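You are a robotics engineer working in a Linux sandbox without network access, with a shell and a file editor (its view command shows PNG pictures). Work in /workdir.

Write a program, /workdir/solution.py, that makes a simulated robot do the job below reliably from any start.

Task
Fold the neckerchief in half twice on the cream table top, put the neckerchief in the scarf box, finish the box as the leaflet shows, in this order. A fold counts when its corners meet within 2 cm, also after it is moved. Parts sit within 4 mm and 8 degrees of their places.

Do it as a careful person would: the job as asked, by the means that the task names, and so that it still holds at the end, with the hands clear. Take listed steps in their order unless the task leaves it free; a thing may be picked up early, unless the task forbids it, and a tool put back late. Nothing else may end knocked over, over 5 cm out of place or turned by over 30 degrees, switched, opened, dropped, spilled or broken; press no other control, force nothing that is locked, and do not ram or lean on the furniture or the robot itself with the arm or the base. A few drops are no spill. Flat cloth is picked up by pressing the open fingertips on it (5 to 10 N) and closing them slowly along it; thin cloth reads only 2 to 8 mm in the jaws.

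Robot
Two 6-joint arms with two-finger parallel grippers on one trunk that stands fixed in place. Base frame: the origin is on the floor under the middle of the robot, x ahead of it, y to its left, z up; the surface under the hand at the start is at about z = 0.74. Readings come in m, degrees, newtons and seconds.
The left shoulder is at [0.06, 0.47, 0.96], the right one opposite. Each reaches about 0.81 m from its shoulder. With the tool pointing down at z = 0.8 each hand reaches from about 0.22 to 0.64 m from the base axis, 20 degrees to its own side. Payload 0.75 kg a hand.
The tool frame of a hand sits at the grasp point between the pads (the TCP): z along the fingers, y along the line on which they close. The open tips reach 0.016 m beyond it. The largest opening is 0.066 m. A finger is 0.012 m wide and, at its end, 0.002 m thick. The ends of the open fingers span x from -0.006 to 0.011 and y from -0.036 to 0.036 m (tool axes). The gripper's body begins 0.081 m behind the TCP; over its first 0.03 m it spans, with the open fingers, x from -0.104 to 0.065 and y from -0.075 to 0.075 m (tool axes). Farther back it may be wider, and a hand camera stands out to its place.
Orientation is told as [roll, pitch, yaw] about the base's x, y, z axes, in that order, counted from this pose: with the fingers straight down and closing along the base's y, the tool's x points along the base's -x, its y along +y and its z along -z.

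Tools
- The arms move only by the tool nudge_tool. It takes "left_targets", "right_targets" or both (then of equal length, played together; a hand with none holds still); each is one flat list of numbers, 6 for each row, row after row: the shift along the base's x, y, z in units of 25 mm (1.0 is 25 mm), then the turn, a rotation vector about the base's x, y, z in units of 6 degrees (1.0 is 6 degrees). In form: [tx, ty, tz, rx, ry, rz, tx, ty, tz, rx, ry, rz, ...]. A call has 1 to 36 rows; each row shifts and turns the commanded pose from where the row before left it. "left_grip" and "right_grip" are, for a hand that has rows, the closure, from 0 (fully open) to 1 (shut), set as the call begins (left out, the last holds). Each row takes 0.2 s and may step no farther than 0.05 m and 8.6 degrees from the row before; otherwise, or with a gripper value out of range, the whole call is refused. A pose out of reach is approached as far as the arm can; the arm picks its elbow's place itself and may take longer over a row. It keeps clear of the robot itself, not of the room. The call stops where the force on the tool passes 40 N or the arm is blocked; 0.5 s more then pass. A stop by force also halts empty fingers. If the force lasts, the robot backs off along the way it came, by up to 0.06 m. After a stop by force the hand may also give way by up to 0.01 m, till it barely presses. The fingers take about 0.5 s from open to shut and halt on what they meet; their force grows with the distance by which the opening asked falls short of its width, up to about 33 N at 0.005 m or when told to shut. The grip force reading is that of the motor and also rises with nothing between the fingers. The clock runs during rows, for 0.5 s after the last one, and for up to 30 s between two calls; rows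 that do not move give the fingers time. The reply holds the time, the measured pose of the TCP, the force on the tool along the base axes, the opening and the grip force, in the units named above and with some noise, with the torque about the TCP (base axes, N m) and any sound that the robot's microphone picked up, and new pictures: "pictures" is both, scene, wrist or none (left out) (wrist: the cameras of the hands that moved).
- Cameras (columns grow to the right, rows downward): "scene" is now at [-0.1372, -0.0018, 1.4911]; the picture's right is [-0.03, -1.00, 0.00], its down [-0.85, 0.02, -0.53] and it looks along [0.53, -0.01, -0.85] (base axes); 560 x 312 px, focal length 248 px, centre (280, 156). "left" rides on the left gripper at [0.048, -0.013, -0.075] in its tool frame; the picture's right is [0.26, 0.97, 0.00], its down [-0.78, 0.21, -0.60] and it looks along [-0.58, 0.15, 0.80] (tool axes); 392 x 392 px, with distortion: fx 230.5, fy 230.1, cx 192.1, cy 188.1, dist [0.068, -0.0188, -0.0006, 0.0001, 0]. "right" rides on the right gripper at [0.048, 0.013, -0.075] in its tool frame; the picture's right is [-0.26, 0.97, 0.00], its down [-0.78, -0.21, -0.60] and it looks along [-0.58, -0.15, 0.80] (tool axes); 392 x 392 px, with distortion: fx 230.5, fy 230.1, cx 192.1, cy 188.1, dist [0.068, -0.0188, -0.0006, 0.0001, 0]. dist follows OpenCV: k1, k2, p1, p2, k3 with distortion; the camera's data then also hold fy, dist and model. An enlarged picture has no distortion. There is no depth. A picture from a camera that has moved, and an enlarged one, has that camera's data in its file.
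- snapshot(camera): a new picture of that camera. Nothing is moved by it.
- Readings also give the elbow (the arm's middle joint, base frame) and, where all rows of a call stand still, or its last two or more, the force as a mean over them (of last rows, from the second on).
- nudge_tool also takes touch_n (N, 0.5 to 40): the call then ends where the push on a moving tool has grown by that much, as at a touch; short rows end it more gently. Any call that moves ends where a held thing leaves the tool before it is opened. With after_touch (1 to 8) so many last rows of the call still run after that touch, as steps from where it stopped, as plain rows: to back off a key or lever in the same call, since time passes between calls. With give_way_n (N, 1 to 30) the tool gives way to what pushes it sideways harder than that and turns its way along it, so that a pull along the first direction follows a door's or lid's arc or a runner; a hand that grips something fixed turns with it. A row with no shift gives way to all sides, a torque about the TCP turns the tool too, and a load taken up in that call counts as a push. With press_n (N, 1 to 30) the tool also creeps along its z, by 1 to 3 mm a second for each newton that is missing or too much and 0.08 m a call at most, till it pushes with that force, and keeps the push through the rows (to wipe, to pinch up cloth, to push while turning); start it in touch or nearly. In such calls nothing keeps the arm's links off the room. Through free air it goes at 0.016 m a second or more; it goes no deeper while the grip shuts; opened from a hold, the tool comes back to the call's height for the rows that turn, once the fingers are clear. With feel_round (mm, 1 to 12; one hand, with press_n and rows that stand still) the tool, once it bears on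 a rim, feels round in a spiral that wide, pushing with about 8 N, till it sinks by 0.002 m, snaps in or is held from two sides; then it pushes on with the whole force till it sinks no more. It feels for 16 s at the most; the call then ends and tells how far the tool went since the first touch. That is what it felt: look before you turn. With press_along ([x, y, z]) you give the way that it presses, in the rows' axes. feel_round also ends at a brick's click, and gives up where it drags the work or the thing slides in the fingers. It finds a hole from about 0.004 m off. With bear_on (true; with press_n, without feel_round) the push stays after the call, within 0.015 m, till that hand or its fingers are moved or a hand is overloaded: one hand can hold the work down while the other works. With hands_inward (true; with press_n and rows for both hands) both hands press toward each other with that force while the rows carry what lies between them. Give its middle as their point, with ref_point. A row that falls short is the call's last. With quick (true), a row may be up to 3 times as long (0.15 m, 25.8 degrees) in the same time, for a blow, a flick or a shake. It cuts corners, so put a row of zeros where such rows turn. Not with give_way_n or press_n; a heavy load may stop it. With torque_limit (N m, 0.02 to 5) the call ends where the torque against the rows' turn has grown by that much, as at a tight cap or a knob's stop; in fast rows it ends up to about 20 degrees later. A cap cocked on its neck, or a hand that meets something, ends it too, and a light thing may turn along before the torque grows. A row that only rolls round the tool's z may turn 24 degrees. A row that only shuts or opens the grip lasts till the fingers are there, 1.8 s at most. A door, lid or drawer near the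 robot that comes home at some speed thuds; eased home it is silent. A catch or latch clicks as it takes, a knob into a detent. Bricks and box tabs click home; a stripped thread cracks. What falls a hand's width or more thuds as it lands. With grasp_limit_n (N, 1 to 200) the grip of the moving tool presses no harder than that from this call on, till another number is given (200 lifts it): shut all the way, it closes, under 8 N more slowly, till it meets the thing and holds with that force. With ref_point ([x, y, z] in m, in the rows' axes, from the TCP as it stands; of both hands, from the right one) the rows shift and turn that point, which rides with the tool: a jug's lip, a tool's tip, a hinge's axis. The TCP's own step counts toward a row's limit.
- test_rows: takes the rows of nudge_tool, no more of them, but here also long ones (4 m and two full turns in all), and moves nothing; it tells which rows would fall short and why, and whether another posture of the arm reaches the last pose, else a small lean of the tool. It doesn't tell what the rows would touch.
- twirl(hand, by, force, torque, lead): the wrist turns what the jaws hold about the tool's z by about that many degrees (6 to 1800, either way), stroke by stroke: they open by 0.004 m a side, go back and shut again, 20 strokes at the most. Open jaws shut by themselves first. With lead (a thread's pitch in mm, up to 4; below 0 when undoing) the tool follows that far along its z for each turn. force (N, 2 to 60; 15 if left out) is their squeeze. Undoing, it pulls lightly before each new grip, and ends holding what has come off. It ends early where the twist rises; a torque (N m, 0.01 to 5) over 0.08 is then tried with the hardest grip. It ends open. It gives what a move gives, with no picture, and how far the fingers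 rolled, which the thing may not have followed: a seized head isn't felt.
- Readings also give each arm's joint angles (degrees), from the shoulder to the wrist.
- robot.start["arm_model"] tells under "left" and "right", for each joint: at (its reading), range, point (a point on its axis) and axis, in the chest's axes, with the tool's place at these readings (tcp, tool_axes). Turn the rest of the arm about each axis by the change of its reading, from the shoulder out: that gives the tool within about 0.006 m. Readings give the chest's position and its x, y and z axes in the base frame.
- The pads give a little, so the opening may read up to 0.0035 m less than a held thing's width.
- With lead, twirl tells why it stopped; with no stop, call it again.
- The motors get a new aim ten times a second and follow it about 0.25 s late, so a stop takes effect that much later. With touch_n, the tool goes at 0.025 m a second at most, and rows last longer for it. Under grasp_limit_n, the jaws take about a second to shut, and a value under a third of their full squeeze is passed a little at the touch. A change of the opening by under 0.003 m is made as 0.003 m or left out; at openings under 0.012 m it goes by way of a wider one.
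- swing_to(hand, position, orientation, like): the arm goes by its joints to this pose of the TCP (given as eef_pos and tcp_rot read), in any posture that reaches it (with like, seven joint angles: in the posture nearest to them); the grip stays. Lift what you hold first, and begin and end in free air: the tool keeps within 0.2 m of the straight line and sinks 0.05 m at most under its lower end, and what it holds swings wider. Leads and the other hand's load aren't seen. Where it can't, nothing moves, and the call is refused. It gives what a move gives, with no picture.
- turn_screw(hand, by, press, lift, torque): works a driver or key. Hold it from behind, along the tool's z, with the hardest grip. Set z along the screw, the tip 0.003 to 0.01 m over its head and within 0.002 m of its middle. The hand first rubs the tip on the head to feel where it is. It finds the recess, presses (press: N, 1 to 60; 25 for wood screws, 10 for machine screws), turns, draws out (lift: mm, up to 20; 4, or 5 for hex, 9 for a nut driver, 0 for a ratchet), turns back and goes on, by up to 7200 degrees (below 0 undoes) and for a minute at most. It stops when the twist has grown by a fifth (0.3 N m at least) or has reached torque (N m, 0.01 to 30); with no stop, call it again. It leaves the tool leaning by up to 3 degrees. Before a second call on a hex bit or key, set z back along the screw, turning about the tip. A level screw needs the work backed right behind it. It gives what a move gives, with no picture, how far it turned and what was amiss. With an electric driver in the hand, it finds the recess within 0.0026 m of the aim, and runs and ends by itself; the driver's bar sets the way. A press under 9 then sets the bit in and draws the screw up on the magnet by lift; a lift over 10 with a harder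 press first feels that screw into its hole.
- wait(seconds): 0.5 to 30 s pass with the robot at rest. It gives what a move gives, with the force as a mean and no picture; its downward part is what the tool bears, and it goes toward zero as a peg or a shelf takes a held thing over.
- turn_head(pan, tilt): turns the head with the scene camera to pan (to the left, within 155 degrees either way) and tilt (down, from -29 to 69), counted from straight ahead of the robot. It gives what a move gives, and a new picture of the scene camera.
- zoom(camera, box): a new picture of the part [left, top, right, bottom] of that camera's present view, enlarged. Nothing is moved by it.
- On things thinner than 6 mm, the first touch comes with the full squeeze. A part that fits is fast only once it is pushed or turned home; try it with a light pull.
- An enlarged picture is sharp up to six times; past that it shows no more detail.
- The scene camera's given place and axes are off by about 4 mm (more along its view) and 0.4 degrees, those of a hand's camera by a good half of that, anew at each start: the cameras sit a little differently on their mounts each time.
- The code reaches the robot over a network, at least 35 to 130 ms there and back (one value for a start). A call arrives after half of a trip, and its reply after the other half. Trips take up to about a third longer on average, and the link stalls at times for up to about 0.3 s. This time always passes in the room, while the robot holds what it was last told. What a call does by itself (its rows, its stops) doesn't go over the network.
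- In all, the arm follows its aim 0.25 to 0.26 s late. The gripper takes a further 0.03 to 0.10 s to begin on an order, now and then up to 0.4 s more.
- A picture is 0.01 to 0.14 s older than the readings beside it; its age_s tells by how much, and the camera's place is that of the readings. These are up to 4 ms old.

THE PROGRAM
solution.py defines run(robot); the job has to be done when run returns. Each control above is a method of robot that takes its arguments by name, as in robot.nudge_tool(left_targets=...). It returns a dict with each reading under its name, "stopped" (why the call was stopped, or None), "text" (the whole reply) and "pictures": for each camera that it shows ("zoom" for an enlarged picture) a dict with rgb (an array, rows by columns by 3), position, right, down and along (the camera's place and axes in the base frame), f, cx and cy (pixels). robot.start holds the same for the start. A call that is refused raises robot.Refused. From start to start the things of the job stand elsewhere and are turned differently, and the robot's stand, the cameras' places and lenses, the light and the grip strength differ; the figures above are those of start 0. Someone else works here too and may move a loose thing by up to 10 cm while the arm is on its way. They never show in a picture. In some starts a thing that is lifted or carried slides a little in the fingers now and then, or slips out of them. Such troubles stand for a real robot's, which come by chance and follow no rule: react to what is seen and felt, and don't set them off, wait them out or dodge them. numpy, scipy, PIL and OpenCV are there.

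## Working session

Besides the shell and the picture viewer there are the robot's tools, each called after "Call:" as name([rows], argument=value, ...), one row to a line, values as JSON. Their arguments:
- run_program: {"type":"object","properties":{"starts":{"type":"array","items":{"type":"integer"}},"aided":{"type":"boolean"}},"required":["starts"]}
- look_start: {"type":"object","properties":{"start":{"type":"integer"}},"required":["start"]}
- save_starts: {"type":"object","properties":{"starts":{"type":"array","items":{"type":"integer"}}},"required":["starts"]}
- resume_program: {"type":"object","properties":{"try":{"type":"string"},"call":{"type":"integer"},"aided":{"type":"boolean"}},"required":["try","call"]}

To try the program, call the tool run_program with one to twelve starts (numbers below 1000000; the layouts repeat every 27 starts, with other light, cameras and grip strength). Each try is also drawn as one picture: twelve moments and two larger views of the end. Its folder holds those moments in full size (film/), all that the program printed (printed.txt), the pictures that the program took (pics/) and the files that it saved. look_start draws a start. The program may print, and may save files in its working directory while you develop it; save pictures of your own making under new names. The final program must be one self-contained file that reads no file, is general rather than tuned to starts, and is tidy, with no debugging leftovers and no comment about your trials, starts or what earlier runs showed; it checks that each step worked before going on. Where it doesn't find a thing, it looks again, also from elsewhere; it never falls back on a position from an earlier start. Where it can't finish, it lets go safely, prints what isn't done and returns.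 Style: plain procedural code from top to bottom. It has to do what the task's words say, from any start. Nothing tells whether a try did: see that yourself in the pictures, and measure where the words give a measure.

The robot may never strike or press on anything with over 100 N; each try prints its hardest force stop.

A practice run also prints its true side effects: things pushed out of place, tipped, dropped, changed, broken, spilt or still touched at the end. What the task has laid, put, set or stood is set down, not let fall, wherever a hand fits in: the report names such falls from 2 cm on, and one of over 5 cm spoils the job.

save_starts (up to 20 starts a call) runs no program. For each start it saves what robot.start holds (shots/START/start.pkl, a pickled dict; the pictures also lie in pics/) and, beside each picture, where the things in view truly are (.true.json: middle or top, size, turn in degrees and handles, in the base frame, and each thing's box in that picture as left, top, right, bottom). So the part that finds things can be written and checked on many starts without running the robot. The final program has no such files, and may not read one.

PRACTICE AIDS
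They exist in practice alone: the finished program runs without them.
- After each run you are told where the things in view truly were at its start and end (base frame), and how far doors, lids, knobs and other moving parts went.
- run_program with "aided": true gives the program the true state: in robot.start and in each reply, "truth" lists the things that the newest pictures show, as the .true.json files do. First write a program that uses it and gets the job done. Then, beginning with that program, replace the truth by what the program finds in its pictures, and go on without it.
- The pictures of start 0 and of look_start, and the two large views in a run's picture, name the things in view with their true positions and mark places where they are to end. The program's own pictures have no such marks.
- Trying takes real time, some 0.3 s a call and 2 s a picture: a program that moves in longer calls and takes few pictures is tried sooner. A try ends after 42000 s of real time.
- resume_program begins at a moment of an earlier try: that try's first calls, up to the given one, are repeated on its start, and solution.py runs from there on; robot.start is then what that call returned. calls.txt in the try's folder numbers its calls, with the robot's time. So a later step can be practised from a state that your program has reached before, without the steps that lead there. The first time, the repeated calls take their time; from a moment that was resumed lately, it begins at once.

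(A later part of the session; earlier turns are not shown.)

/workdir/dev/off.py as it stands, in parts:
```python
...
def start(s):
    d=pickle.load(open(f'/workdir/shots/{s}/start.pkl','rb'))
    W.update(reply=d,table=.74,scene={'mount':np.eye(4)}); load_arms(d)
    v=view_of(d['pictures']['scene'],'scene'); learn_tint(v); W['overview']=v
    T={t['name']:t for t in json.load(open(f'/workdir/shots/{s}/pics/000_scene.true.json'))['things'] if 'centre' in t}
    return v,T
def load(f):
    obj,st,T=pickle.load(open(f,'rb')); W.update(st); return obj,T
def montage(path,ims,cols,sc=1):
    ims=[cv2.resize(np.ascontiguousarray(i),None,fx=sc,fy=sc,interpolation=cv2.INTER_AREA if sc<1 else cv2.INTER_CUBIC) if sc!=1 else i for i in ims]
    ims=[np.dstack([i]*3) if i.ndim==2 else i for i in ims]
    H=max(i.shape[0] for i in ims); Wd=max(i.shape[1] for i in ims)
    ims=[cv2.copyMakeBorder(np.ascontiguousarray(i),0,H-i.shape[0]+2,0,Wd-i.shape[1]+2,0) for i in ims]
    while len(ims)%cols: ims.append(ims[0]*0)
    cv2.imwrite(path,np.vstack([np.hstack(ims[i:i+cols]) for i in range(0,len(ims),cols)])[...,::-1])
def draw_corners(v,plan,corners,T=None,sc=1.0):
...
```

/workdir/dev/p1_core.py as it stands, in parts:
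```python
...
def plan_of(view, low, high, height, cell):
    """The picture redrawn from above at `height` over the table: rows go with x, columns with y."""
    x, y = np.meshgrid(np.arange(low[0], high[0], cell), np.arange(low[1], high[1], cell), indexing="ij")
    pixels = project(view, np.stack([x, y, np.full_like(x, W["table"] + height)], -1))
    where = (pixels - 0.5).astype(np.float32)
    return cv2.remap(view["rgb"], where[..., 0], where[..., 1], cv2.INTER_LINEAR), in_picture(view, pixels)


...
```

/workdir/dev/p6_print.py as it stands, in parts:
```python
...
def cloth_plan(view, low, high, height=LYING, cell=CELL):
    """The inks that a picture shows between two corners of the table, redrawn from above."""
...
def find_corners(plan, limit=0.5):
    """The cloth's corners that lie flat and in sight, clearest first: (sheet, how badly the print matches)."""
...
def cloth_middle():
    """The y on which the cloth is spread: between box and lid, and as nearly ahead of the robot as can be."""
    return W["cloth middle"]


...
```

```bash
cd /workdir; cat dev/p3_see.py dev/p4_gifts.py
```

```text
# ---------------------------------------------------------------- finding the gifts

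# In the leaflet's order: the body's size, its redness and blueness, the hues (directions in the plane of these
# two) that it shows in light and shade, and its pocket's place across the box.
GIFTS = {
    "scent bottle": ((0.0385, 0.0205, 0.024), (0.36, 0.19), (-5, 48), 0.0905),
    "cedar block": ((0.0265, 0.0265, 0.031), (0.44, -0.27), (-52, -15), 0.0428),
    "ring case": ((0.0295, 0.0295, 0.030), (-0.50, -0.14), (160, 245), -0.0010),
    "guest soap": ((0.036, 0.026, 0.028), (0.15, 0.50), (45, 95), -0.0490),
    "lip balm": ((0.023, 0.023, 0.029), (0.17, -1.10), (-92, -66), -0.0945),
}
ROUNDING = 0.002                            # radius of the gifts' edges
COMPASS = np.array([heading(angle) for angle in range(0, 360, 10)])


def gift_mask(view, name):
    """The pixels that have the gift's colour."""
    if "colour" not in view:
        view["colour"] = colour(view, blur=0.6)
    red, blue, _ = view["colour"]
    _, own, (first, last), _ = GIFTS[name]
    share = np.hypot(red, blue) / np.linalg.norm(own)
    mask = ((np.degrees(np.arctan2(blue, red)) - first) % 360 < last - first) & (share > 0.4) & (share < 1.8)
    if name == "scent bottle":              # red cloth next to white looks pink
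        mask &= cv2.dilate((red > 0.72).astype(np.uint8), np.ones((5, 5))) == 0
    return cv2.morphologyEx(mask.astype(np.uint8), cv2.MORPH_OPEN, cv2.getStructuringElement(cv2.MORPH_CROSS, (3, 3)))


def pixel_size(view, point):
    return dist(view["T"][:3, 3], point) / view["f"][0]


def gift_patches(view, name):
    """Patches of the gift's colour and of about its size, likeliest first: (score, xy, pixels)."""
    size, own = GIFTS[name][:2]
    mask = gift_mask(view, name)
    band = (0.014 if name == "guest soap" else 0.005) / pixel_size(view, on_level(view, view["centre"], 0.02))
    count, labels = cv2.connectedComponents(cv2.dilate(mask, np.ones((int(np.clip(band, 3, 45)),) * 2)))
    patches = []
    for label in range(1, count):
        rows, columns = np.nonzero((labels == label) & (mask > 0))
        if len(rows) < 12:
            continue
        pixels = np.c_[columns, rows] + 0.5
        xy = on_level(view, pixels.mean(0), size[2] / 2)[:2]
        whole = project(view, apply(flat_frame([*xy, 20]), block(*size[:2], 0, size[2])))
        areas = [cv2.contourArea(cv2.convexHull(p.astype(np.float32))) for p in (pixels, whole)]
        off = dist([np.median(part[rows, columns]) for part in view["colour"][:2]], own)
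        if 0.2 < areas[0] / areas[1] < 1.5 and len(rows) > 0.4 * areas[0] and off < 0.25:
            patches.append((abs(np.log(areas[0] / areas[1] / 0.85)) + 5 * off, xy, pixels))
    return sorted(patches, key=lambda patch: patch[0])


def spread_of(view, points, rounding=0.0):
    """How far the picture of these points reaches in each direction, in pixels."""
    return (project(view, points) @ COMPASS.T).max(0) + rounding / pixel_size(view, points.mean(0))


def gift_misses(view, size, T, pixels):
    """By how much a gift's outline in the picture passes that of its model at the frame T."""
    core = block(size[0] - 2 * ROUNDING, size[1] - 2 * ROUNDING, ROUNDING, size[2] - ROUNDING)
    seen = (pixels @ COMPASS.T).max(0) + 0.5
    return (seen - spread_of(view, apply(T, core), ROUNDING)) * pixel_size(view, T[:3, 3])


def lenient(misses):
    """Misses in millimetres, weighted so that a hidden part of an outline counts for little."""
    mm = misses * 1000
    return np.where(mm > 0, np.sqrt(2 * (np.hypot(1, mm) - 1)), -0.7 * np.sqrt(np.log1p((mm / 0.7) ** 2)))


def fit_gift(view, size, xy, pixels, height=0.0):
    """The place (x, y, yaw of the long side) that explains a patch best, and how badly it does."""
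    fits = [least_squares(lambda p: lenient(gift_misses(view, size, flat_frame(p, height), pixels)), [*xy, yaw],
                          x_scale=[1e-3, 1e-3, 3.0], max_nfev=20)
            for yaw in range(0, 90 if size[0] == size[1] else 180, 30)]
    best = min(fits, key=lambda fit: fit.cost)
    return best.x, float(np.sqrt(np.mean(best.fun ** 2)))


def table_middle():
    """The y of the middle of the free part of the table, between the box and the lid."""
    return W["middle"]


def survey():
    """With the hands out of the way: notes where the box, the lid, the cloth and the gifts are."""
    park(*HANDS)
    look()
    for name in ("lid", "box"):
        place = find_carton(name, W["overview"])
        if place is not None and dist(place[:2], W[name][:2]) > 0.012 and (name == "lid" or dist(W["lid"][:2], W["box"][:2]) > 0.25):
            W[name] = place
    y = table_middle()
    found, cloth = {}, []
    for side in (1, -1):
        view = look_at([above((x, y + side * across), 0.0) for x in (0.22, 0.8) for across in (-0.03, 0.68)])
        for name in GIFTS:
            for score, xy, _ in gift_patches(view, name):
                if 0.17 < xy[0] < 0.85 and abs(xy[1] - y) < 0.72:
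                    on_lid = dist(xy, W["lid"][:2]) < 0.2 and clearance([above(xy, 0.0)], carton_blocks("lid")) < 0.01
                    found.setdefault(name, []).append((score + 2 * on_lid + 8 * max(xy[0] - 0.78, 0), tuple(xy)))
        rgb, seen = plan_of(view, (0.2, y - 0.7), (0.8, y + 0.7), 0.01, 0.005)
        cloth.append(seen & cloth_red(view, rgb))
    W["gifts"] = {name: np.array(min(places)[1]) for name, places in found.items() if min(places)[0] < 2.9}
    cover = cv2.resize((cloth[0] | cloth[1]).astype(np.float32), None, fx=0.25, fy=0.25, interpolation=cv2.INTER_AREA)
    W["cloth"] = np.argwhere(cover > 0.2) * 0.02 + [0.208, y - 0.692]


def cloth_red(view, rgb=None):
    red, blue, _ = colour(view, rgb, 0.6)
    return (red > 0.58) & (blue > -0.08)


def gift_in(view, name, near, within, height=0.0):
    """The place of the gift as this picture shows it within some distance of `near`, or None."""
    fits = [fit_gift(view, GIFTS[name][0], xy, pixels, height) for _, xy, pixels in gift_patches(view, name)[:3]
            if dist(xy, near[:2]) < within + height]
    place, miss = min(fits, key=lambda fit: fit[1], default=(None, 9))
    note("gift_in", name, view["camera"], place, "%.2f" % miss)
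    return place if miss < 1.3 else None


# ---------------------------------------------------------------- room for the hands

PLATE = [-0.325, 0.0, 0.0, 0.5, 1.0, 0.11]  # blocks: x, y, yaw, half length, half width, height


def carton_blocks(name):
    length, width, _ = SHAPES[name][0]
    if name == "box":
        return np.array([[*W["box"], length, width, BOX_HIGH]])
    return np.array([[*W["lid"], length, width, LID_HIGH], [*W["lid"], 0.04, 0.07, 0.052]])


def blocks_but(*skipped):
    """All that stands in the way, but for the named things."""
    blocks = [[PLATE]] + [carton_blocks(name) for name in SHAPES if name not in skipped]
    blocks += [[[*xy, 0, 0.017, 0.017, 0.035]] for name, xy in W["gifts"].items() if name not in skipped]
    blocks += [[[*xy, 0, 0.01, 0.01, W["cloth high"]]] for xy in W["cloth"] if "cloth" not in skipped]
    return np.vstack(blocks)


def clearance(points, blocks):
    """The least distance from the points to the blocks; below zero inside one."""
    d = np.asarray(points)[:, None] - np.c_[blocks[:, :2], W["table"] + blocks[:, 5]]
    c, s = heading(blocks[:, 2])
    out = np.stack([abs(d[..., 0] * c + d[..., 1] * s) - blocks[:, 3],
                    abs(d[..., 1] * c - d[..., 0] * s) - blocks[:, 4], d[..., 2]], -1)
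    return float((np.linalg.norm(np.maximum(out, 0), axis=-1) + np.minimum(out.max(-1), 0)).min())


def gripper_points(T, width):
    fingers = [[x, side * (width / 2 + 0.002 + 0.3 * back), TIP - back] for back in (0, 0.012, 0.025, 0.045, 0.07)
               for side in (-1, 1) for x in (-0.006 - 0.1 * back, 0.008 + 0.1 * back)]
    body = [[x, y, -0.081] for x, y in ((0.02, -0.075), (0.02, 0.075), (-0.02, -0.075), (-0.02, 0.075),
                                        (0.06, -0.02), (0.06, 0.02), (0.03, 0.0))]
    return apply(T, fingers + body + [[-0.104, -0.03, -0.105], [-0.104, 0.03, -0.105]])


def touch_down(hand, force=3.0, **options):
    return still([hand], 4, press_n=force, press_along=[0, 0, -1], **options)


def lift(hands, by, **options):
    return glide({hand: [shifted(pose(hand), UP * by)] for hand in hands}, step=0.015, **options)


def back_off(hand, by):
    """Draws the fingers back along their own line."""
    glide({hand: [shifted(pose(hand), -by * pose(hand)[:3, 2])]}, step=0.015)


def over_all(hand, goal, **options):
    """Takes the empty hand to a pose by a way that passes over everything on the table."""
    for T in (pose(hand), goal):
        short = W["table"] + 0.11 - apply(T, [0, 0, TIP])[2]
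        high = shifted(T, UP * short)
        if short > 0.01 and reaches(hand, high):
            swing({hand: high}, step=0.035)
    swing({hand: goal}, step=0.03, **options)


# ---------------------------------------------------------------- the gifts

GIFT_SQUEEZE = 15
POCKET_ROW, POCKET_TOP, POCKET_FLOOR = 0.123, 0.016, 0.004


def grip_pose(place, grip, height=0.0):
    """The tool's pose on a gift that stands at place; grip: the yaw from the gift's own, and the lean."""
    return tool_pose(above(place, 0.017 + height), place[2] + grip[0], grip[1], depth=TIP - 0.003)


def grip_width(name, grip):
    return GIFTS[name][0][0 if round(grip[0] / 90) % 2 else 1]


def pose_cost(hand, T, width, blocks, room):
    """How awkward a pose over the table is; None if the hand cannot take it and come to it along its fingers."""
    q = solve_arm(hand, T)
    if q is None or not reaches(hand, shifted(T, -0.06 * T[:3, 2])) or not reaches(hand, shifted(T, UP * 0.04)):
        return None
    return 0.4 * abs(q[5]) + 300 * max(room - clearance(gripper_points(T, width), blocks), 0)


def plan_grip(hand, name, place, turns, leans, height=0.0):
    """The best grip among these turns and leans, with its cost; the grip is None if there is none."""
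    blocks, best = blocks_but(name, *["box", "cloth"] * (height > 0)), (None, np.inf)
    for yaw in turns:
        for lean in leans:
            grip = yaw, lean if abs(wrap(place[2] + yaw - outward(hand, place))) < 90 else -lean
            cost = pose_cost(hand, grip_pose(place, grip, height), grip_width(name, grip) + 0.02, blocks, 0.006)
            if cost is not None:
                cost += abs(grip[1]) / 20 + abs(wrap(yaw, 90)) / 10
                best = min(best, (grip, cost), key=lambda choice: choice[1])
                break
    return best


def any_grip(hand, name, place, height=0.0):
    return plan_grip(hand, name, place, range(0, 360, 15), range(0, 61, 6), height)


def holds(hand, width):
    return width - 0.005 < opening(hand) < width + 0.003


def take_gift(hand, name, place, grip, height=0.0):
    """Looks at the gift from close by and grips it. Gives the gift's frame in the tool's, or None."""
    width = grip_width(name, grip)
    T = grip_pose(place, grip, height)
    over_all(hand, shifted(T, -0.06 * T[:3, 2]), grips={hand: JAWS}, rest=2, pictures="wrist")
    seen = gift_in(hand_view(hand), name, place, 0.012, height)
    period = 90 if GIFTS[name][0][0] == GIFTS[name][0][1] else 180
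    if seen is None or abs(wrap(seen[2] - place[2], period)) > 20:
        return None
    place = np.r_[seen[:2], place[2] + wrap(seen[2] - place[2], period)]
    T = grip_pose(place, grip, height)
    near = shifted(T, -0.03 * T[:3, 2])
    glide({hand: [near]}, step=0.015, rest=1, grips={hand: width + 0.02 + 0.0004 * abs(wrap(grip[0], 90))})
    settle({hand: near})
    glide({hand: [T]}, step=0.01, rest=1)
    settle({hand: T}, 0.0015)
    note("at grip", (pose(hand) - T)[:3, 3] * 1000)
    still([hand], 5, {hand: 0}, grasp_limit_n=GIFT_SQUEEZE)
    note("gripped", opening(hand), W["reply"][hand + "_gripper_force"], (pose(hand) - T)[:3, 3] * 1000)
    askew = abs(wrap(grip[0], 90)) > 20 and width < opening(hand) < np.hypot(*GIFTS[name][0][:2])
    if not holds(hand, width) and not askew:
        still([hand], 3, {hand: min(opening(hand) + 0.02, JAWS)})
        back_off(hand, 0.06)
        return None
    if holds(hand, width):                  # the jaws have turned it square to themselves, and centred it
        place[2] += wrap(grip[0], 90)
    held = np.linalg.inv(pose(hand)) @ flat_frame(place, height)
    held[1, 3] = 0.0
    return held


def low_path(hand, name, held, now, goal):
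    """Poses that carry a gift upright from the frame `now` to just over its goal (x, y, yaw), no higher than need be."""
    size, blocks = GIFTS[name][0], blocks_but(name)
    start = np.r_[now[:2, 3], bearing(now[:, 0])]
    roll = [wrap(bearing(np.cross((flat_frame(place) @ np.linalg.inv(held))[:3, 1], UP)) - outward(hand, place))
            for place in (start, goal)]
    spin = roll[1] - roll[0] + outward(hand, goal) - outward(hand, start)
    count = int(max(dist(start[:2], goal[:2]) / 0.02, abs(spin) / 7)) + 2
    places = np.linspace(start, [goal[0], goal[1], start[2] + spin], count)
    heights = []
    for place in places:
        points = np.vstack([apply(flat_frame(place), block(*size[:2], 0, 0.01)),
                            gripper_points(flat_frame(place) @ np.linalg.inv(held), size[0])])
        height = 0.014
        while height < 0.12 and clearance(points + UP * height, blocks) < 0.014:
            height += 0.005
        heights.append(height)
    heights = [max(height - 0.012 * max(abs(i - k) - 1, 0) for k, height in enumerate(heights)) for i in range(count)]
    return [flat_frame(place, height) @ np.linalg.inv(held) for place, height in zip(places, heights)]


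def carry_gift(hand, name, held, goal):
    """Carries the gift to just over its goal; False if it has left the fingers."""
    path = low_path(hand, name, held, pose(hand) @ held, goal)
    for poses in (path[:1], path[1:]):
        glide({hand: poses}, step=0.021, rest=1)
        settle({hand: poses[-1]}, 0.005, 1)
        if opening(hand) < GIFTS[name][0][1] - 0.006:
            return False
    return True


def set_down(hand, held, place, height=0.0):
    """Lowers what the hand holds till it stands, and lets go."""
    goal = flat_frame(place, height) @ np.linalg.inv(held)
    glide({hand: [shifted(goal, UP * 0.006)]}, step=0.008, rest=1)
    settle({hand: shifted(goal, UP * 0.006)}, 0.003, 2)
    for _ in range(3):
        high = pose(hand)[2, 3] - goal[2, 3]
        if high > 0.001:
            glide({hand: [shifted(pose(hand), -UP * (high + 0.001))]}, step=0.005, rest=1)
    note("set down", ((pose(hand) @ held) - flat_frame(place, height))[:3, 3] * 1000)
    still([hand], 3, {hand: min(opening(hand) + 0.016, JAWS)})
    back_off(hand, 0.06)


def free_spot(hand, name, place, grip, price):
    """The place on bare table, clear of all else, to which the hand can carry the gift at the lowest price(xy)."""
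    blocks, y = blocks_but(name), table_middle()
    spots = [(price(xy), xy) for xy in np.mgrid[0.26:0.63:0.02, y - 0.6:y + 0.61:0.02].reshape(2, -1).T
             if 0.24 < dist(xy, shoulder(hand)[:2]) < 0.68]
    spots = [(cost + 60 * max(0.06 - room, 0), xy) for cost, xy in spots if cost < np.inf
             for room in [clearance([above(xy, 0.0)], blocks)] if room > 0.035]
    square = np.r_[place[:2], place[2] + wrap(grip[0], 90)]
    held = np.linalg.inv(grip_pose(place, grip)) @ flat_frame(square)
    choices = []
    for cost, xy in sorted(spots, key=lambda spot: spot[0])[:40]:
        for yaw in range(0, 360, 45):
            awkward = pose_cost(hand, flat_frame([*xy, yaw]) @ np.linalg.inv(held), GIFTS[name][0][0] + 0.016, blocks, 0.015)
            if awkward is not None:
                choices.append((cost + awkward, (*xy, yaw)))
    for _, goal in sorted(choices)[:60]:
        if reaches(hand, *low_path(hand, name, held, flat_frame(square), goal), margin=1.0):
            return np.array(goal)
    return None


def move_gift(hand, name, place, price, height=0.0):
    """Moves a gift to a free spot of the table."""
    grip = any_grip(hand, name, place, height)[0]
    goal = None if grip is None else free_spot(hand, name, place, grip, price)
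    note("move", hand, name, place, grip, goal)
    if goal is None:
        raise Trouble(f"the {name} cannot be reached")
    held = take_gift(hand, name, place, grip, height)
    if held is not None and carry_gift(hand, name, held, goal):
        set_down(hand, held, goal)


def locate_gift(name):
    """The place of a gift that the last survey has found, and the height of what it stands on."""
    xy = W["gifts"].get(name)
    if xy is not None:
        view = look_at([above(xy, 0.015)], 0.04)
        place = gift_in(view, name, xy, 0.02)
        if place is not None:
            return place, 0.0
    return None, 0.0


def in_cloth_zone(xy, margin=0.0):
    return xy[0] < 0.69 + margin and abs(xy[1] - cloth_middle()) < 0.29 + margin


def clear_the_table():
    """Moves the gifts that stand where the cloth is to be spread to one side."""
    for attempt in range(14):
        survey()
        inside = [name for name, xy in W["gifts"].items() if in_cloth_zone(xy)]
        if not inside:
            return
        name = sorted(inside, key=lambda name: W["gifts"][name][0])[attempt // 7 % len(inside)]
        place, height = locate_gift(name)
        if place is None:
            continue
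        hand = min(HANDS, key=lambda hand: any_grip(hand, name, place, height)[1] + 1.5 * (hand == "left"))
        move_gift(hand, name, place, lambda xy: np.inf if in_cloth_zone(xy, 0.03) else
                  3 * dist(xy, place[:2]) + 20 * max(dist(xy, shoulder(hand)[:2]) - 0.53, 0), height)
    raise Trouble("the table could not be cleared for the cloth")


def pocket_place(name):
    return np.r_[apply(flat_frame(W["box"]), [POCKET_ROW, GIFTS[name][3], 0])[:2], W["box"][2] + 90]


def push_home(hand, held, goal, rim, home):
    """Sets what the hand holds over its seat, whose rim and floor are at these heights, and pushes it in."""
    def height():
        return (pose(hand) @ held)[2, 3] - W["table"]

    def off(tag):  # DEV
        T = np.linalg.inv(flat_frame(goal)) @ pose(hand) @ held  # DEV
        note(tag, T[:3, 3] * 1000, np.degrees(turn_of(T[:3, :3])), W["reply"][hand + "_ft_force"], opening(hand))  # DEV
    for room, within in ((0.011, 0.0015), (0.004, 0.0008)):
        over = flat_frame(goal, rim + room) @ np.linalg.inv(held)
        glide({hand: [over]}, step=0.008, rest=1)
        settle({hand: over}, within, 3)
    off("over")
    still([hand], 8, press_n=8)
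    off("pressed")
    if abs(height() - rim) < 0.003:
        still([hand], 5, press_n=8, feel_round=4)
        off("felt")
    for force in (11, 14, 17):
        before = height()
        if home + 0.0015 < before < rim - 0.003:
            still([hand], 8, press_n=force)
            off("more")
        if before - height() < 0.0007 and before < home + 0.004:
            break
    return height() < home + 0.006


def seat_gift(name, place, grip):
    """Takes the gift with upright fingers and pushes it into its pocket; puts it back if it won't go in."""
    hand = "right"
    held = take_gift(hand, name, place, grip)
    goal = np.r_[pocket_place(name)[:2], W["box"][2] + (90 if name == "scent bottle" else 0) - grip[0]]
    if held is None or not carry_gift(hand, name, held, goal):
        return
    if push_home(hand, held, goal, POCKET_TOP, POCKET_FLOOR):
        still([hand], 3, {hand: opening(hand) + 0.008})
        back_off(hand, 0.06)
    elif carry_gift(hand, name, held, place):
        set_down(hand, held, place)


def is_seated(name):
    """Whether the head camera shows the gift down in its pocket."""
    length, width, high = GIFTS[name][0]
    pocket, sunk = pocket_place(name), POCKET_TOP - 0.002
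    view = look_at([above(pocket, 0.025)], 0.04)
    for _, xy, pixels in gift_patches(view, name)[:2]:
        place, miss = fit_gift(view, (length, width, high + POCKET_FLOOR - sunk), xy, pixels, sunk)
        note("seated?", name, place - pocket, miss)
        if dist(place[:2], pocket[:2]) < 0.004 and miss < 1.3:
            return True
    return False


def pack_gift(name):
    size = GIFTS[name][0]
    for attempt in range(12):
        survey()
        box = locate_carton("box")[0]
        if box is None:
            continue
        W["box"] = box
        if is_seated(name):
            return
        place, height = locate_gift(name)
        if place is None:
            continue
        turns = (0, 90, 180, 270) if size[0] == size[1] else (0, 180) if name == "scent bottle" else (90, 270)
        grip, cost = plan_grip("right", name, place, turns, [0])
        note("pack", name, place, grip, cost)
        if cost < 2.0 and height == 0:
            seat_gift(name, place, grip)
        elif any_grip("right", name, place, height)[1] < 3.0:
            move_gift("right", name, place, lambda xy: 5 * dist(xy, (0.42, W["box"][1] + 0.22)), height)
        else:
            move_gift("left", name, place, lambda xy: 15 * dist(xy, (0.33, -0.02)), height)
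    raise Trouble(f"the {name} is not in its pocket")
```

```bash
cd /workdir; cat dev/p5_lid.py dev/off.py dev/ed.py tmp/last.sh tmp/multi.py tmp/tips.py tmp/x_util_old.py
```

```text
# ---------------------------------------------------------------- the lid

RIBBON, KNOT = 0.025, 0.027                 # widths; the knot's is along the lid's long side
LID_HOME = BOX_HIGH + 0.002 - LID_HIGH      # height of the lid's rim when it sits on the box


def lid_marks(eye):
    """Points on the edges of the lid's navy fields that show well from `eye`, and points just inside these."""
    length, width, _ = SHAPES["lid"][0]
    marks = [(x, RIBBON / 2, 0, 1) for x in np.arange(0.03, length - 0.01, 0.008)]
    marks += [(RIBBON / 2, y, 1, 0) for y in np.arange(0.08, width - 0.005, 0.006)]
    marks += [(x, width, 0, -1) for x in np.arange(0.025, length - 0.01, 0.012)]
    marks += [(length, y, -1, 0) for y in np.arange(0.025, width - 0.01, 0.012)]
    marks = np.vstack([np.array(marks) * [a, b, a, b] for a in (1, -1) for b in (1, -1)])
    outer = (abs(marks[:, :2]) == [length, width]).any(1)
    marks = marks[~outer | (((eye[:2] - marks[:, :2]) * marks[:, 2:]).sum(1) > 0)]
    top = np.full(len(marks), LID_HIGH)
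    return np.c_[marks[:, :2], top], np.c_[marks[:, :2] + 0.001 * marks[:, 2:], top]


def fit_lid(view, T, spread, reaches_px):
    """The lid's frame, from a guess T and the spread of its errors (turns, shifts); None if it isn't there."""
    red, blue, _ = colour(view)
    rgb = view["rgb"] / W[view["camera"]]["tint"]
    points, inner = lid_marks(apply(np.linalg.inv(T), view["T"][:3, 3]))
    x = np.zeros(6)
    for reach in reaches_px:
        pixels = project(view, apply(nudged(T, x), points))
        normal = project(view, apply(nudged(T, x), inner)) - pixels
        along = project(view, apply(nudged(T, x), points + np.cross(inner - points, UP))) - pixels
        along /= np.linalg.norm(along, axis=1, keepdims=True)
        normal -= along * (normal * along).sum(1, keepdims=True)
        normal /= np.linalg.norm(normal, axis=1, keepdims=True)
        steps = np.arange(-reach - 3, reach + 3.01, 0.5)
        lines = pixels[:, None] + normal[:, None] * steps[:, None]
        blueness, warmth, inside = sample(blue - red, lines), sample(rgb[..., 0] - 0.5 * rgb[..., 2], lines), in_picture(view, lines)
        fits = (blueness[:, 12:] > 0.35) & (blueness[:, :-12] < 0.15) & (warmth[:, :-12] > 0.15) & inside[:, 12:] & inside[:, :-12]
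        fall = (warmth[:, 5:-7] - warmth[:, 7:-5]) * fits
        found = np.flatnonzero(fall.max(1) > 0.02)
        if len(found) < 25:
            return None
        best = fall[found] * (fall[found] > 0.6 * fall[found].max(1, keepdims=True))
        best *= abs(np.arange(fall.shape[1]) - fall[found].argmax(1)[:, None]) < 5
        seen = pixels[found] + normal[found] * (best @ steps[6:-6] / best.sum(1))[:, None]

        def misses(x):
            return ((project(view, apply(nudged(T, x), points[found])) - seen) * normal[found]).sum(1)
        x = least_squares(lambda x: np.r_[misses(x), x / spread], x, loss="soft_l1", f_scale=reach / 6, x_scale=spread).x
    note("fit_lid", view["camera"], len(found), "%.2f" % np.median(abs(misses(x))), np.degrees(x[:3]), x[3:] * 1000)
    return nudged(T, x) if np.median(abs(misses(x))) < 0.7 else None


def over_box(xy):
    return clearance([above(xy, 0.0)], carton_blocks("box")) < 0.11


def locate_lid():
    """The lid's frame wherever it lies, on the table or on the box; None if it isn't seen."""
    place = find_carton("lid", look())
    if place is None:
        return None
    view = look_at(carton_corners("lid", place), 0.05)
    if not over_box(place):
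        return fit_lid(view, flat_frame(place), [1e-4, 1e-4, 0.1, 0.01, 0.01, 1e-4], (15, 8, 4, 3))
    middle = on_level(view, project(view, above(place, LID_HIGH)), LID_HIGH + LID_HOME)
    return fit_lid(view, flat_frame([*middle[:2], place[2]], LID_HOME), [0.1, 0.1, 0.1, 0.02, 0.02, 0.015], (20, 10, 5, 3))


def lid_in_hand(hand, held, spread=(0.05, 0.005, 0.03, 0.004, 0.004, 0.001)):
    """The lid's frame in the tool's, as the hand's camera shows it; None if it isn't where it should be."""
    view = hand_view(hand)
    dump("lid", (view, pose(hand) @ held))
    T = fit_lid(view, pose(hand) @ held, spread, (20, 10, 5, 3))
    return None if T is None else np.linalg.inv(pose(hand)) @ T


def knot_grips(hand, lid):
    """The tool's poses on the knot that the arm can take, best first."""
    poses = []
    for yaw in (90, -90):
        for lean in (0, 10, -10, 20, -20, 30, -30):
            T = lid @ tool_pose([0, 0, LID_HIGH + 0.005 + 0.00015 * abs(lean)], yaw, lean)
            if reaches(hand, T) and reaches(hand, shifted(T, UP * 0.07)):
                poses.append((abs(lean) / 10 + abs(solve_arm(hand, T)[5]), T))
                break
    return [T for _, T in sorted(poses, key=lambda choice: choice[0])]


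def take_lid(hand, lid, T):
    """Grips the lid by its knot. Gives the lid's frame in the tool's, or None."""
    grip = np.linalg.inv(lid) @ T
    over_all(hand, shifted(T, UP * 0.06), grips={hand: 0.05}, rest=2, pictures="wrist")
    seen = lid_in_hand(hand, np.linalg.inv(pose(hand)) @ lid, (0.003, 0.003, 0.02, 0.004, 0.004, 0.002))
    if seen is None or gap(pose(hand) @ seen, lid)[0] > 0.01:
        return None
    T = pose(hand) @ seen @ grip
    glide({hand: [shifted(T, UP * 0.025)]}, step=0.015, rest=1)
    settle({hand: shifted(T, UP * 0.025)})
    glide({hand: [T]}, step=0.008, rest=1)
    settle({hand: T}, 0.0015)
    still([hand], 5, {hand: 0}, grasp_limit_n=30)
    note("knot", opening(hand), W["reply"][hand + "_gripper_force"])
    if not holds(hand, KNOT):
        still([hand], 3, {hand: 0.05})
        back_off(hand, 0.06)
        return None
    return np.linalg.inv(grip)


def carry_lid(hand, held, frames, step=0.02):
    """Takes the lid through these frames. Gives its frame in the tool's, seen anew, or None if it is gone."""
    glide({hand: [T @ np.linalg.inv(held) for T in frames]}, step=step, rest=2, pictures="wrist")
    if not holds(hand, KNOT):
        return None
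    seen = lid_in_hand(hand, held)
    return held if seen is None else seen


def lid_to_middle(hand, held):
    """Lays the lid, lengthwise like the box, on the middle of the table, where both hands reach it."""
    lid = pose(hand) @ held
    start = np.r_[lid[:2, 3], bearing(lid[:, 0])]
    goal = np.array([0.355, max(0.0, W["box"][1] + 0.29), 0.0])
    yaw = outward(hand, start) + wrap(bearing(np.cross(pose(hand)[:3, 1], UP)) - outward(hand, start))
    goal[2] = start[2] + (wrap(-start[2], 180) if hand == "right" else -90 - yaw if yaw < 45 else 90 - yaw)
    if hand == "right":
        frames = [flat_frame(place, max(lid[2, 3] - W["table"], BOX_HIGH) + 0.018) for place in (start, goal)]
    else:                                   # it turns where it is clear of the robot
        first, last = np.r_[0.41, start[1:]], np.array([0.41, (start[1] + goal[1]) / 2, goal[2]])
        frames = [flat_frame(place, 0.025) for place in (start, first, (first + last) / 2, last, goal)]
    held = carry_lid(hand, held, frames)
    if held is not None:
        set_down(hand, held, goal)


def put_lid_on(held):
    hand = "right"
    lid = pose(hand) @ held
    start = np.r_[lid[:2, 3], bearing(lid[:, 0])]
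    goal = np.r_[W["box"][:2], start[2] + wrap(W["box"][2] - start[2], 180)]
    held = carry_lid(hand, held, [flat_frame(start, BOX_HIGH + 0.022), flat_frame(goal, BOX_HIGH + 0.018)])
    if held is None:
        return
    if push_home(hand, held, goal, BOX_HIGH, LID_HOME):
        still([hand], 3, {hand: 0.045})
        back_off(hand, 0.06)
    else:
        lid_to_middle(hand, held)


def close_box():
    for attempt in range(10):
        survey()
        lid = locate_lid()
        if lid is None:
            continue
        place = lid[:2, 3]
        note("lid", lid[:3, 3], np.degrees(lid[2, :2]))
        if over_box(place) and abs(lid[2, 3] - W["table"] - LID_HOME) < 0.007 and lid[2, 2] > np.cos(np.radians(1.6)):
            return
        hand = "right" if dist(place, shoulder("right")[:2]) < 0.62 and knot_grips("right", lid) else "left"
        if not knot_grips(hand, lid):
            raise Trouble("the lid cannot be reached")
        box = locate_carton("box")[0] if hand == "right" and not over_box(place) else None
        held = take_lid(hand, lid, knot_grips(hand, lid)[0])
        if held is not None and box is not None:
            W["box"] = box
            put_lid_on(held)
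        elif held is not None:
            lid_to_middle(hand, held)
    raise Trouble("the lid is not on the box")
"""offline helper: from off import *"""
import glob,pickle,json,sys
for _p in sorted(glob.glob('/workdir/dev/p[1-7]*.py')): exec(compile(open(_p).read(),_p,'exec'))
np.set_printoptions(precision=3,suppress=True,linewidth=200)
def note(*a): print(*a)
def mark(*a): pass
def dump(*a): pass
def loadpic(base):
    p=json.load(open(base+'.json')); p['rgb']=cv2.imread(base+'.png')[...,::-1].copy()
    for k in('position','right','down','along'): p[k]=np.array(p[k])
    return p
def start(s):
    d=pickle.load(open(f'/workdir/shots/{s}/start.pkl','rb'))
    W.update(reply=d,table=.74,scene={'mount':np.eye(4)}); load_arms(d)
    v=view_of(d['pictures']['scene'],'scene'); learn_tint(v); W['overview']=v
    T={t['name']:t for t in json.load(open(f'/workdir/shots/{s}/pics/000_scene.true.json'))['things'] if 'centre' in t}
    return v,T
def load(f):
    obj,st,T=pickle.load(open(f,'rb')); W.update(st); return obj,T
def montage(path,ims,cols,sc=1):
    ims=[cv2.resize(np.ascontiguousarray(i),None,fx=sc,fy=sc,interpolation=cv2.INTER_AREA if sc<1 else cv2.INTER_CUBIC) if sc!=1 else i for i in ims]
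    ims=[np.dstack([i]*3) if i.ndim==2 else i for i in ims]
    H=max(i.shape[0] for i in ims); Wd=max(i.shape[1] for i in ims)
    ims=[cv2.copyMakeBorder(np.ascontiguousarray(i),0,H-i.shape[0]+2,0,Wd-i.shape[1]+2,0) for i in ims]
    while len(ims)%cols: ims.append(ims[0]*0)
    cv2.imwrite(path,np.vstack([np.hstack(ims[i:i+cols]) for i in range(0,len(ims),cols)])[...,::-1])
def draw_corners(v,plan,corners,T=None,sc=1.0):
    lo=plan['low']; hi=lo+np.array(plan['ink'].shape)*plan['cell']; c=.0015/sc
    im=plan_of(v,lo,hi,.002,c)[0][::-1,::-1].copy()
    def px(p): q=(np.asarray(p)[:2]-lo)/c; return (int(im.shape[1]-1-q[1]),int(im.shape[0]-1-q[0]))
    for sh,m in corners:
        for k in (1,2): cv2.line(im,px(sh[0]),px(sh[0]+.07*sh[k]),(0,255,0) if m<.5 else (0,160,255),1)
        cv2.putText(im,'%.2f'%m,px(sh[0]),0,.45,(0,0,0),1)
    if T and 'neckerchief' in T:
        for p in T['neckerchief']['own_corners']: cv2.circle(im,px(p),3,(0,255,255),1)
    return im
def sub(path,pairs):
    path='/workdir/dev/'+path; s=open(path).read()
    for a,b in pairs:
        if isinstance(a,tuple):
            i=s.index(a[0]); j=s.index(a[1],i) if a[1] else len(s); s=s[:i]+b+s[j:]
        else:
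            assert a in s,a; s=s.replace(a,b)
    open(path,'w').write(s)
d=$(ls -d runs/* | tail -1); cat $d/log.txt | cut -c1-${3:-220}; tail -4 $d/printed.txt; python3 tmp/show.py $d ${1:-5} ${2:-1}
"""multi.py run [cols] [scale] [name]: one row of dumped views per start"""
import sys; sys.path.insert(0,'/workdir/dev')
from off import *
run=sys.argv[1]; cols=int(sys.argv[2]) if len(sys.argv)>2 else 4; sc=float(sys.argv[3]) if len(sys.argv)>3 else .6
ims=[]
for d in sorted(glob.glob(f'/workdir/runs/{run}_start*'),key=lambda d:int(d.split('start')[-1])):
    f=sorted(glob.glob(d+'/*_x.pkl'),key=lambda f:int(f.split('/')[-1].split('_')[0]))
    if not f: continue
    V,T=load(f[-1]); row=[]
    for k,v in enumerate(V):
        i=v['rgb']; i=cv2.resize(i,None,fx=sc*312/i.shape[0],fy=sc*312/i.shape[0],interpolation=cv2.INTER_AREA)
        cv2.putText(i,d.split('start')[-1]+'.%d'%k,(3,14),0,.5,(255,255,0),2); row.append(i)
    if len(sys.argv)>4: row=eval('row'+sys.argv[4])
    ims+=row
    if cols>0 and len(sys.argv)<=4:
        while len(ims)%cols: ims.append(row[0]*0)
montage('/workdir/tmp/a.png',ims,cols)
import sys; sys.path.insert(0,'/workdir/dev')
from off import *
ims=[]
for d in sorted(glob.glob(f'runs/{sys.argv[1]}_start*'),key=lambda d:int(d.split('start')[-1])):
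    for f in sorted(glob.glob(d+'/*_tip.pkl')):
        (v,corners,spot),T=load(f); plan=cloth_plan(v,(.22,cloth_middle()-.27),(.68,cloth_middle()+.27))
        a=heading(spot[1]+90); im=draw_corners(v,plan,[(np.array([spot[0]-.022*a,a*.63,a*0]),len(corners))],T,1.1)
        cv2.putText(im,d.split('start')[-1],(3,16),0,.6,(255,255,0),2); ims.append(im)
montage('tmp/a.png',ims,4)
def leaning(hand, point, yaw):
    out = outward(hand, point)
    for lean in range(0, 96, 4):
        T = tool_pose(point, yaw, lean, out)
        if reaches(hand, T, margin=5): return T
    raise Trouble("no pose %s %s" % (hand, point))
def carry(paths, step=.02, **kw):
    glide({h: [leaning(h, above(p[:2], p[2]), p[3]) for p in path] for h, path in paths.items()}, step=step, **kw)
def near_yaw(h, xy, yaw, period=180):
    o = outward(h, xy); return o + wrap(yaw - o, period)
def pinch(goals, V=None, w=.045, press=7, up=.06, high=0.0):
    """goals: hand -> (xy, yaw[, lean])"""
    Ts = {h: tool_pose(above(g[0], 0.003 + high), g[1], *g[2:]) for h, g in goals.items()}
    swing({h: shifted(T, UP*.06) for h, T in Ts.items()}, grips={h: w for h in Ts})
    glide({h: [shifted(T, UP*.02)] for h, T in Ts.items()}, rest=1); settle({h: shifted(T, UP*.02) for h, T in Ts.items()})
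    glide({h: [T] for h, T in Ts.items()}, step=.008)
    for h in Ts:
        t0=W['reply']['time_s']
        still([h], 8, press_n=press); brief('press', h, t0)
        P=pose(h); fix=np.cross(P[:3,1],UP)*-P[2,1]
        nudge({h:[np.r_[0,0,0,fix]]+[np.zeros(6)]*3}, press_n=press, pictures='wrist' if V is not None else 'none'); brief('level', h, t0)
        if V is not None: V.append(crop(hand_view(h)))
        t0=W['reply']['time_s']
        still([h], 10, {h: 0}, press_n=press, grasp_limit_n=LIMIT[0]); brief('shut', h, t0)
    glide({h: [shifted(pose(h), UP*up)] for h in Ts}, step=.015, pictures='wrist' if V is not None else 'none')
    for h in Ts:
        st('up', h)
        if V is not None: V.append(crop(hand_view(h)))
    return all(opening(h) > .0012 for h in Ts)
def release(hands, w=.03, up=.07):
    still(hands, 3, {h: w for h in hands}); glide({h: [shifted(pose(h), UP*up)] for h in hands}, step=.015)
OFF=np.array([-.003,.002])
def zone(V, c=(.42, 0), b=.25): V.append(look_at([above(c, 0)], b))
def brief(tag,h,t0):
    r=W['reply']
    note(tag,'dt %.1f'%(r['time_s']-t0),'z %.4f'%tips(h)[2],'tilt %.1f %.1f'%tuple(np.degrees(pose(h)[2,[1,0]])),'fz',r[h+'_ft_force'][2],'w',r[h+'_grip_width'],'F',r[h+'_gripper_force'])
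def crop(v): return {'rgb':cv2.resize(v['rgb'][10:290,56:336],(312,312))}
def guarded(f):
    def run(robot):
        V=[]; begin(robot)
        try: f(V)
        except Exception as e:
            import traceback; note('EXC',traceback.format_exc()[-400:])
        dump('x',V)
    return run
def bar(path, half, yaws, step=.02, **kw):
    """path: (x,y,h,phi): phi = direction square to the bar"""
    carry({h: [(*(np.array(p[:2]) + SIDE[h]*half*heading(p[3]+90)), p[2], p[3]+yaws[h]) for p in path] for h in HANDS}, step=step, **kw)
def edge_pinch(h, p, along, across, V, a=.031, b=.015, flip=0, lean=0, **kw):
    xy = p[:2]+OFF+along*a+across*b
    return pinch({h: (xy, near_yaw(h, xy, bearing(across)+flip, 360), lean)}, V, **kw)
LIMIT=[8]
def pinch2(goals, V=None, w=.045, press=7, up=.03, apart=.04):
    Ts = {h: tool_pose(above(g[0], 0.003), g[1], *g[2:]) for h, g in goals.items()}
    out = {h: np.r_[unit(goals[h][0]-goals[OTHER[h]][0])*apart/2 + [0,SIDE[h]*apart*2],.08] for h in Ts}
    swing({h: shifted(T, out[h]) for h, T in Ts.items()}, grips={h: w for h in Ts})
    glide({h: [shifted(T, UP*.05),shifted(T, UP*.02)] for h, T in Ts.items()}, rest=1); settle({h: shifted(T, UP*.02) for h, T in Ts.items()})
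    glide({h: [T] for h, T in Ts.items()}, step=.008); t0=W['reply']['time_s']
    still(Ts, 8, press_n=press)
    nudge({h:[np.r_[0,0,0,np.cross(pose(h)[:3,1],UP)*-pose(h)[2,1]]]+[np.zeros(6)]*3 for h in Ts}, press_n=press, pictures='wrist')
    for h in Ts: brief('level', h, t0); note(tips(h)[:2]-goals[h][0]); V.append(crop(hand_view(h)))
    t0=W['reply']['time_s']
    still(Ts, 10, {h: 0 for h in Ts}, press_n=press, grasp_limit_n=LIMIT[0])
    for h in Ts: brief('shut', h, t0)
    glide({h: [shifted(pose(h), UP*up)] for h in Ts}, step=.015, pictures='wrist')
    for h in Ts: st('up', h); V.append(crop(hand_view(h)))
    return all(opening(h) > .0012 for h in Ts)
def plough(h, edge, n, yaw, V, w=.04, push=.02, lean=8, out=.008, shift=.0):
    T=tool_pose(above(edge+n*(w/2-out),.006),yaw,lean,bearing(n))
    swing({h:shifted(T,UP*.06)},grips={h:w}); glide({h:[shifted(T,UP*.02)]},rest=1); settle({h:shifted(T,UP*.02)})
    glide({h:[T]},step=.008); t0=W['reply']['time_s']
    still([h],6,press_n=4); brief('down',h,t0)
    p0=tips(h); t0=W['reply']['time_s']; k=int((push+.005)/.002)
    nudge({h:[np.r_[n*.002,0,0,0,0]]*k+[np.zeros(6)]*2},press_n=4,pictures='wrist'); brief('push',h,t0); V.append(crop(hand_view(h))); note('moved',tips(h)-p0)
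    t0=W['reply']['time_s']
    nudge({h:[np.r_[n*shift/10,0,0,0,0]]*10},{h:0},press_n=5,grasp_limit_n=7,pictures='wrist'); brief('shut',h,t0); V.append(crop(hand_view(h))); note('moved',tips(h)-p0)
```

```bash
cd /workdir; cat > tmp/t3.py <<'E'
import sys; sys.path.insert(0,'/workdir/dev')
from off import *
ims=[]
for d in ['045_start0','045_start16','046_start4','046_start5','046_start9','046_start19']:
    f=sorted(glob.glob(f'runs/{d}/*_x.pkl'))[-1]
    V,T=load(f); v=V[-1]
    plan=cloth_plan(v,(.2,cloth_middle()-.3),(.72,cloth_middle()+.3))
    c=find_corners(plan,.5)
    im=draw_corners(v,plan,c,T,1.15); cv2.putText(im,d,(3,16),0,.6,(255,255,0),2); ims.append(im)
    print(d, open(f'runs/{d}/log.txt').read().split('\n')[-2])
montage('tmp/a.png',ims,3)
E
python3 tmp/t3.py
```

```text
045_start0 229 #126 MARK pass1 126
045_start16 272 #138 MARK pass1 138
046_start4 274 #139 MARK pass1 139
046_start5 285 #144 MARK pass1 144
046_start9 298 #146 MARK pass1 146
046_start19 277 #145 MARK pass1 145
```

View /workdir/tmp/a.png

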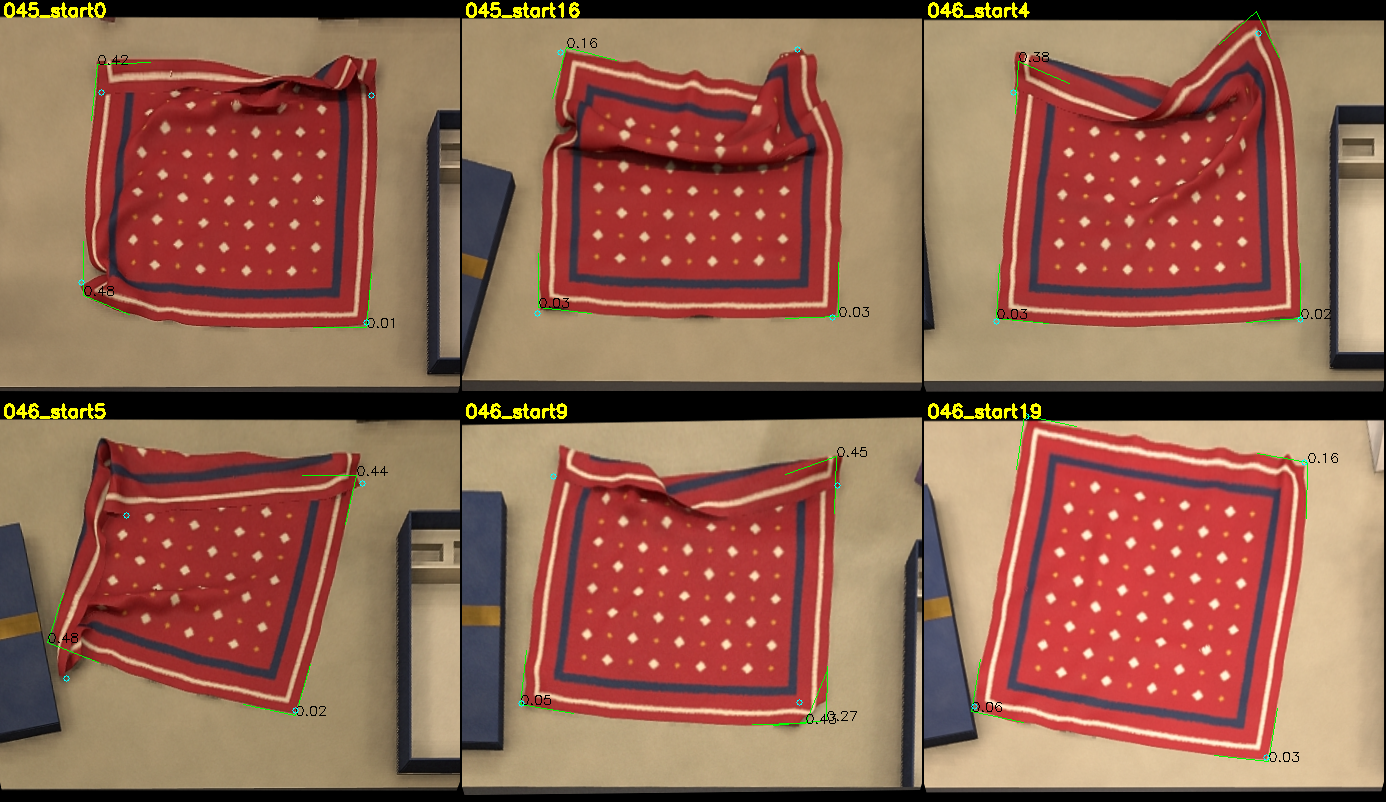

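```bash
cd /workdir; cat > tmp/t4.py <<'E'
import sys; sys.path.insert(0,'/workdir/dev')
from off import *
import collections
out=[]
for s in range(27):
    d=json.load(open(f'shots/{s}/pics/000_scene.true.json'))['things']
    t=[x for x in d if 'table' in x['name']]
    b=[x for x in d if x['name']=='scarf box'][0]
    l=[x for x in d if 'lid' in x['name']][0]
    n=[x for x in d if 'neck' in x['name']][0]
    if s==0: print(t,[x['name'] for x in d],n)
    print(s,[np.round(x.get('centre',x.get('top')),2).tolist() for x in t],np.round(b['centre'][:2],2),np.round(l['centre'][:2],2),np.round(n['centre'][:2],2))
E
python3 tmp/t4.py
```

```text
[] ['neckerchief', 'scarf box', 'scarf box lid', 'scent bottle', 'cedar block', 'ring case', 'guest soap', 'lip balm', 'scarf box'] {'name': 'neckerchief', 'centre': [0.467, 0.0, 0.759], 'corners': [[0.568, -0.068, 0.753], [0.525, 0.06, 0.778], [0.391, 0.089, 0.741], [0.423, -0.14, 0.753]], 'top_z': 0.805, 'own_corners': [[0.483, 0.082, 0.741], [0.401, -0.006, 0.741], [0.448, -0.144, 0.741], [0.556, -0.004, 0.741]], 'lies_open': 0.22, 'box': [248, 102, 312, 144]}Traceback (most recent call last):
  File "/workdir/tmp/t4.py", line 12, in <module>
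    print(s,[np.round(x.get('centre',x.get('top')),2).tolist() for x in t],np.round(b['centre'][:2],2),np.round(l['centre'][:2],2),np.round(n['centre'][:2],2))
                                                                                    ~^^^^^^^^^^
KeyError: 'centre'
```

```bash
cd /workdir; cat > tmp/t4.py <<'E'
import sys; sys.path.insert(0,'/workdir/dev')
from off import *
ims=[]
for s in range(27):
    v,T=start(s)
    im=plan_of(v,(.12,-.75),(.95,.75),0,.0055)[0][::-1,::-1].copy()
    for x in (.2,.3,.7): cv2.line(im,(0,int((.95-x)/.0055)),(12,int((.95-x)/.0055)),(0,255,0),1)
    cv2.putText(im,str(s),(14,14),0,.5,(255,255,0),2)
    ims.append(im)
montage('tmp/a.png',ims,5)
E
python3 tmp/t4.py
```

```text
(no output)
```

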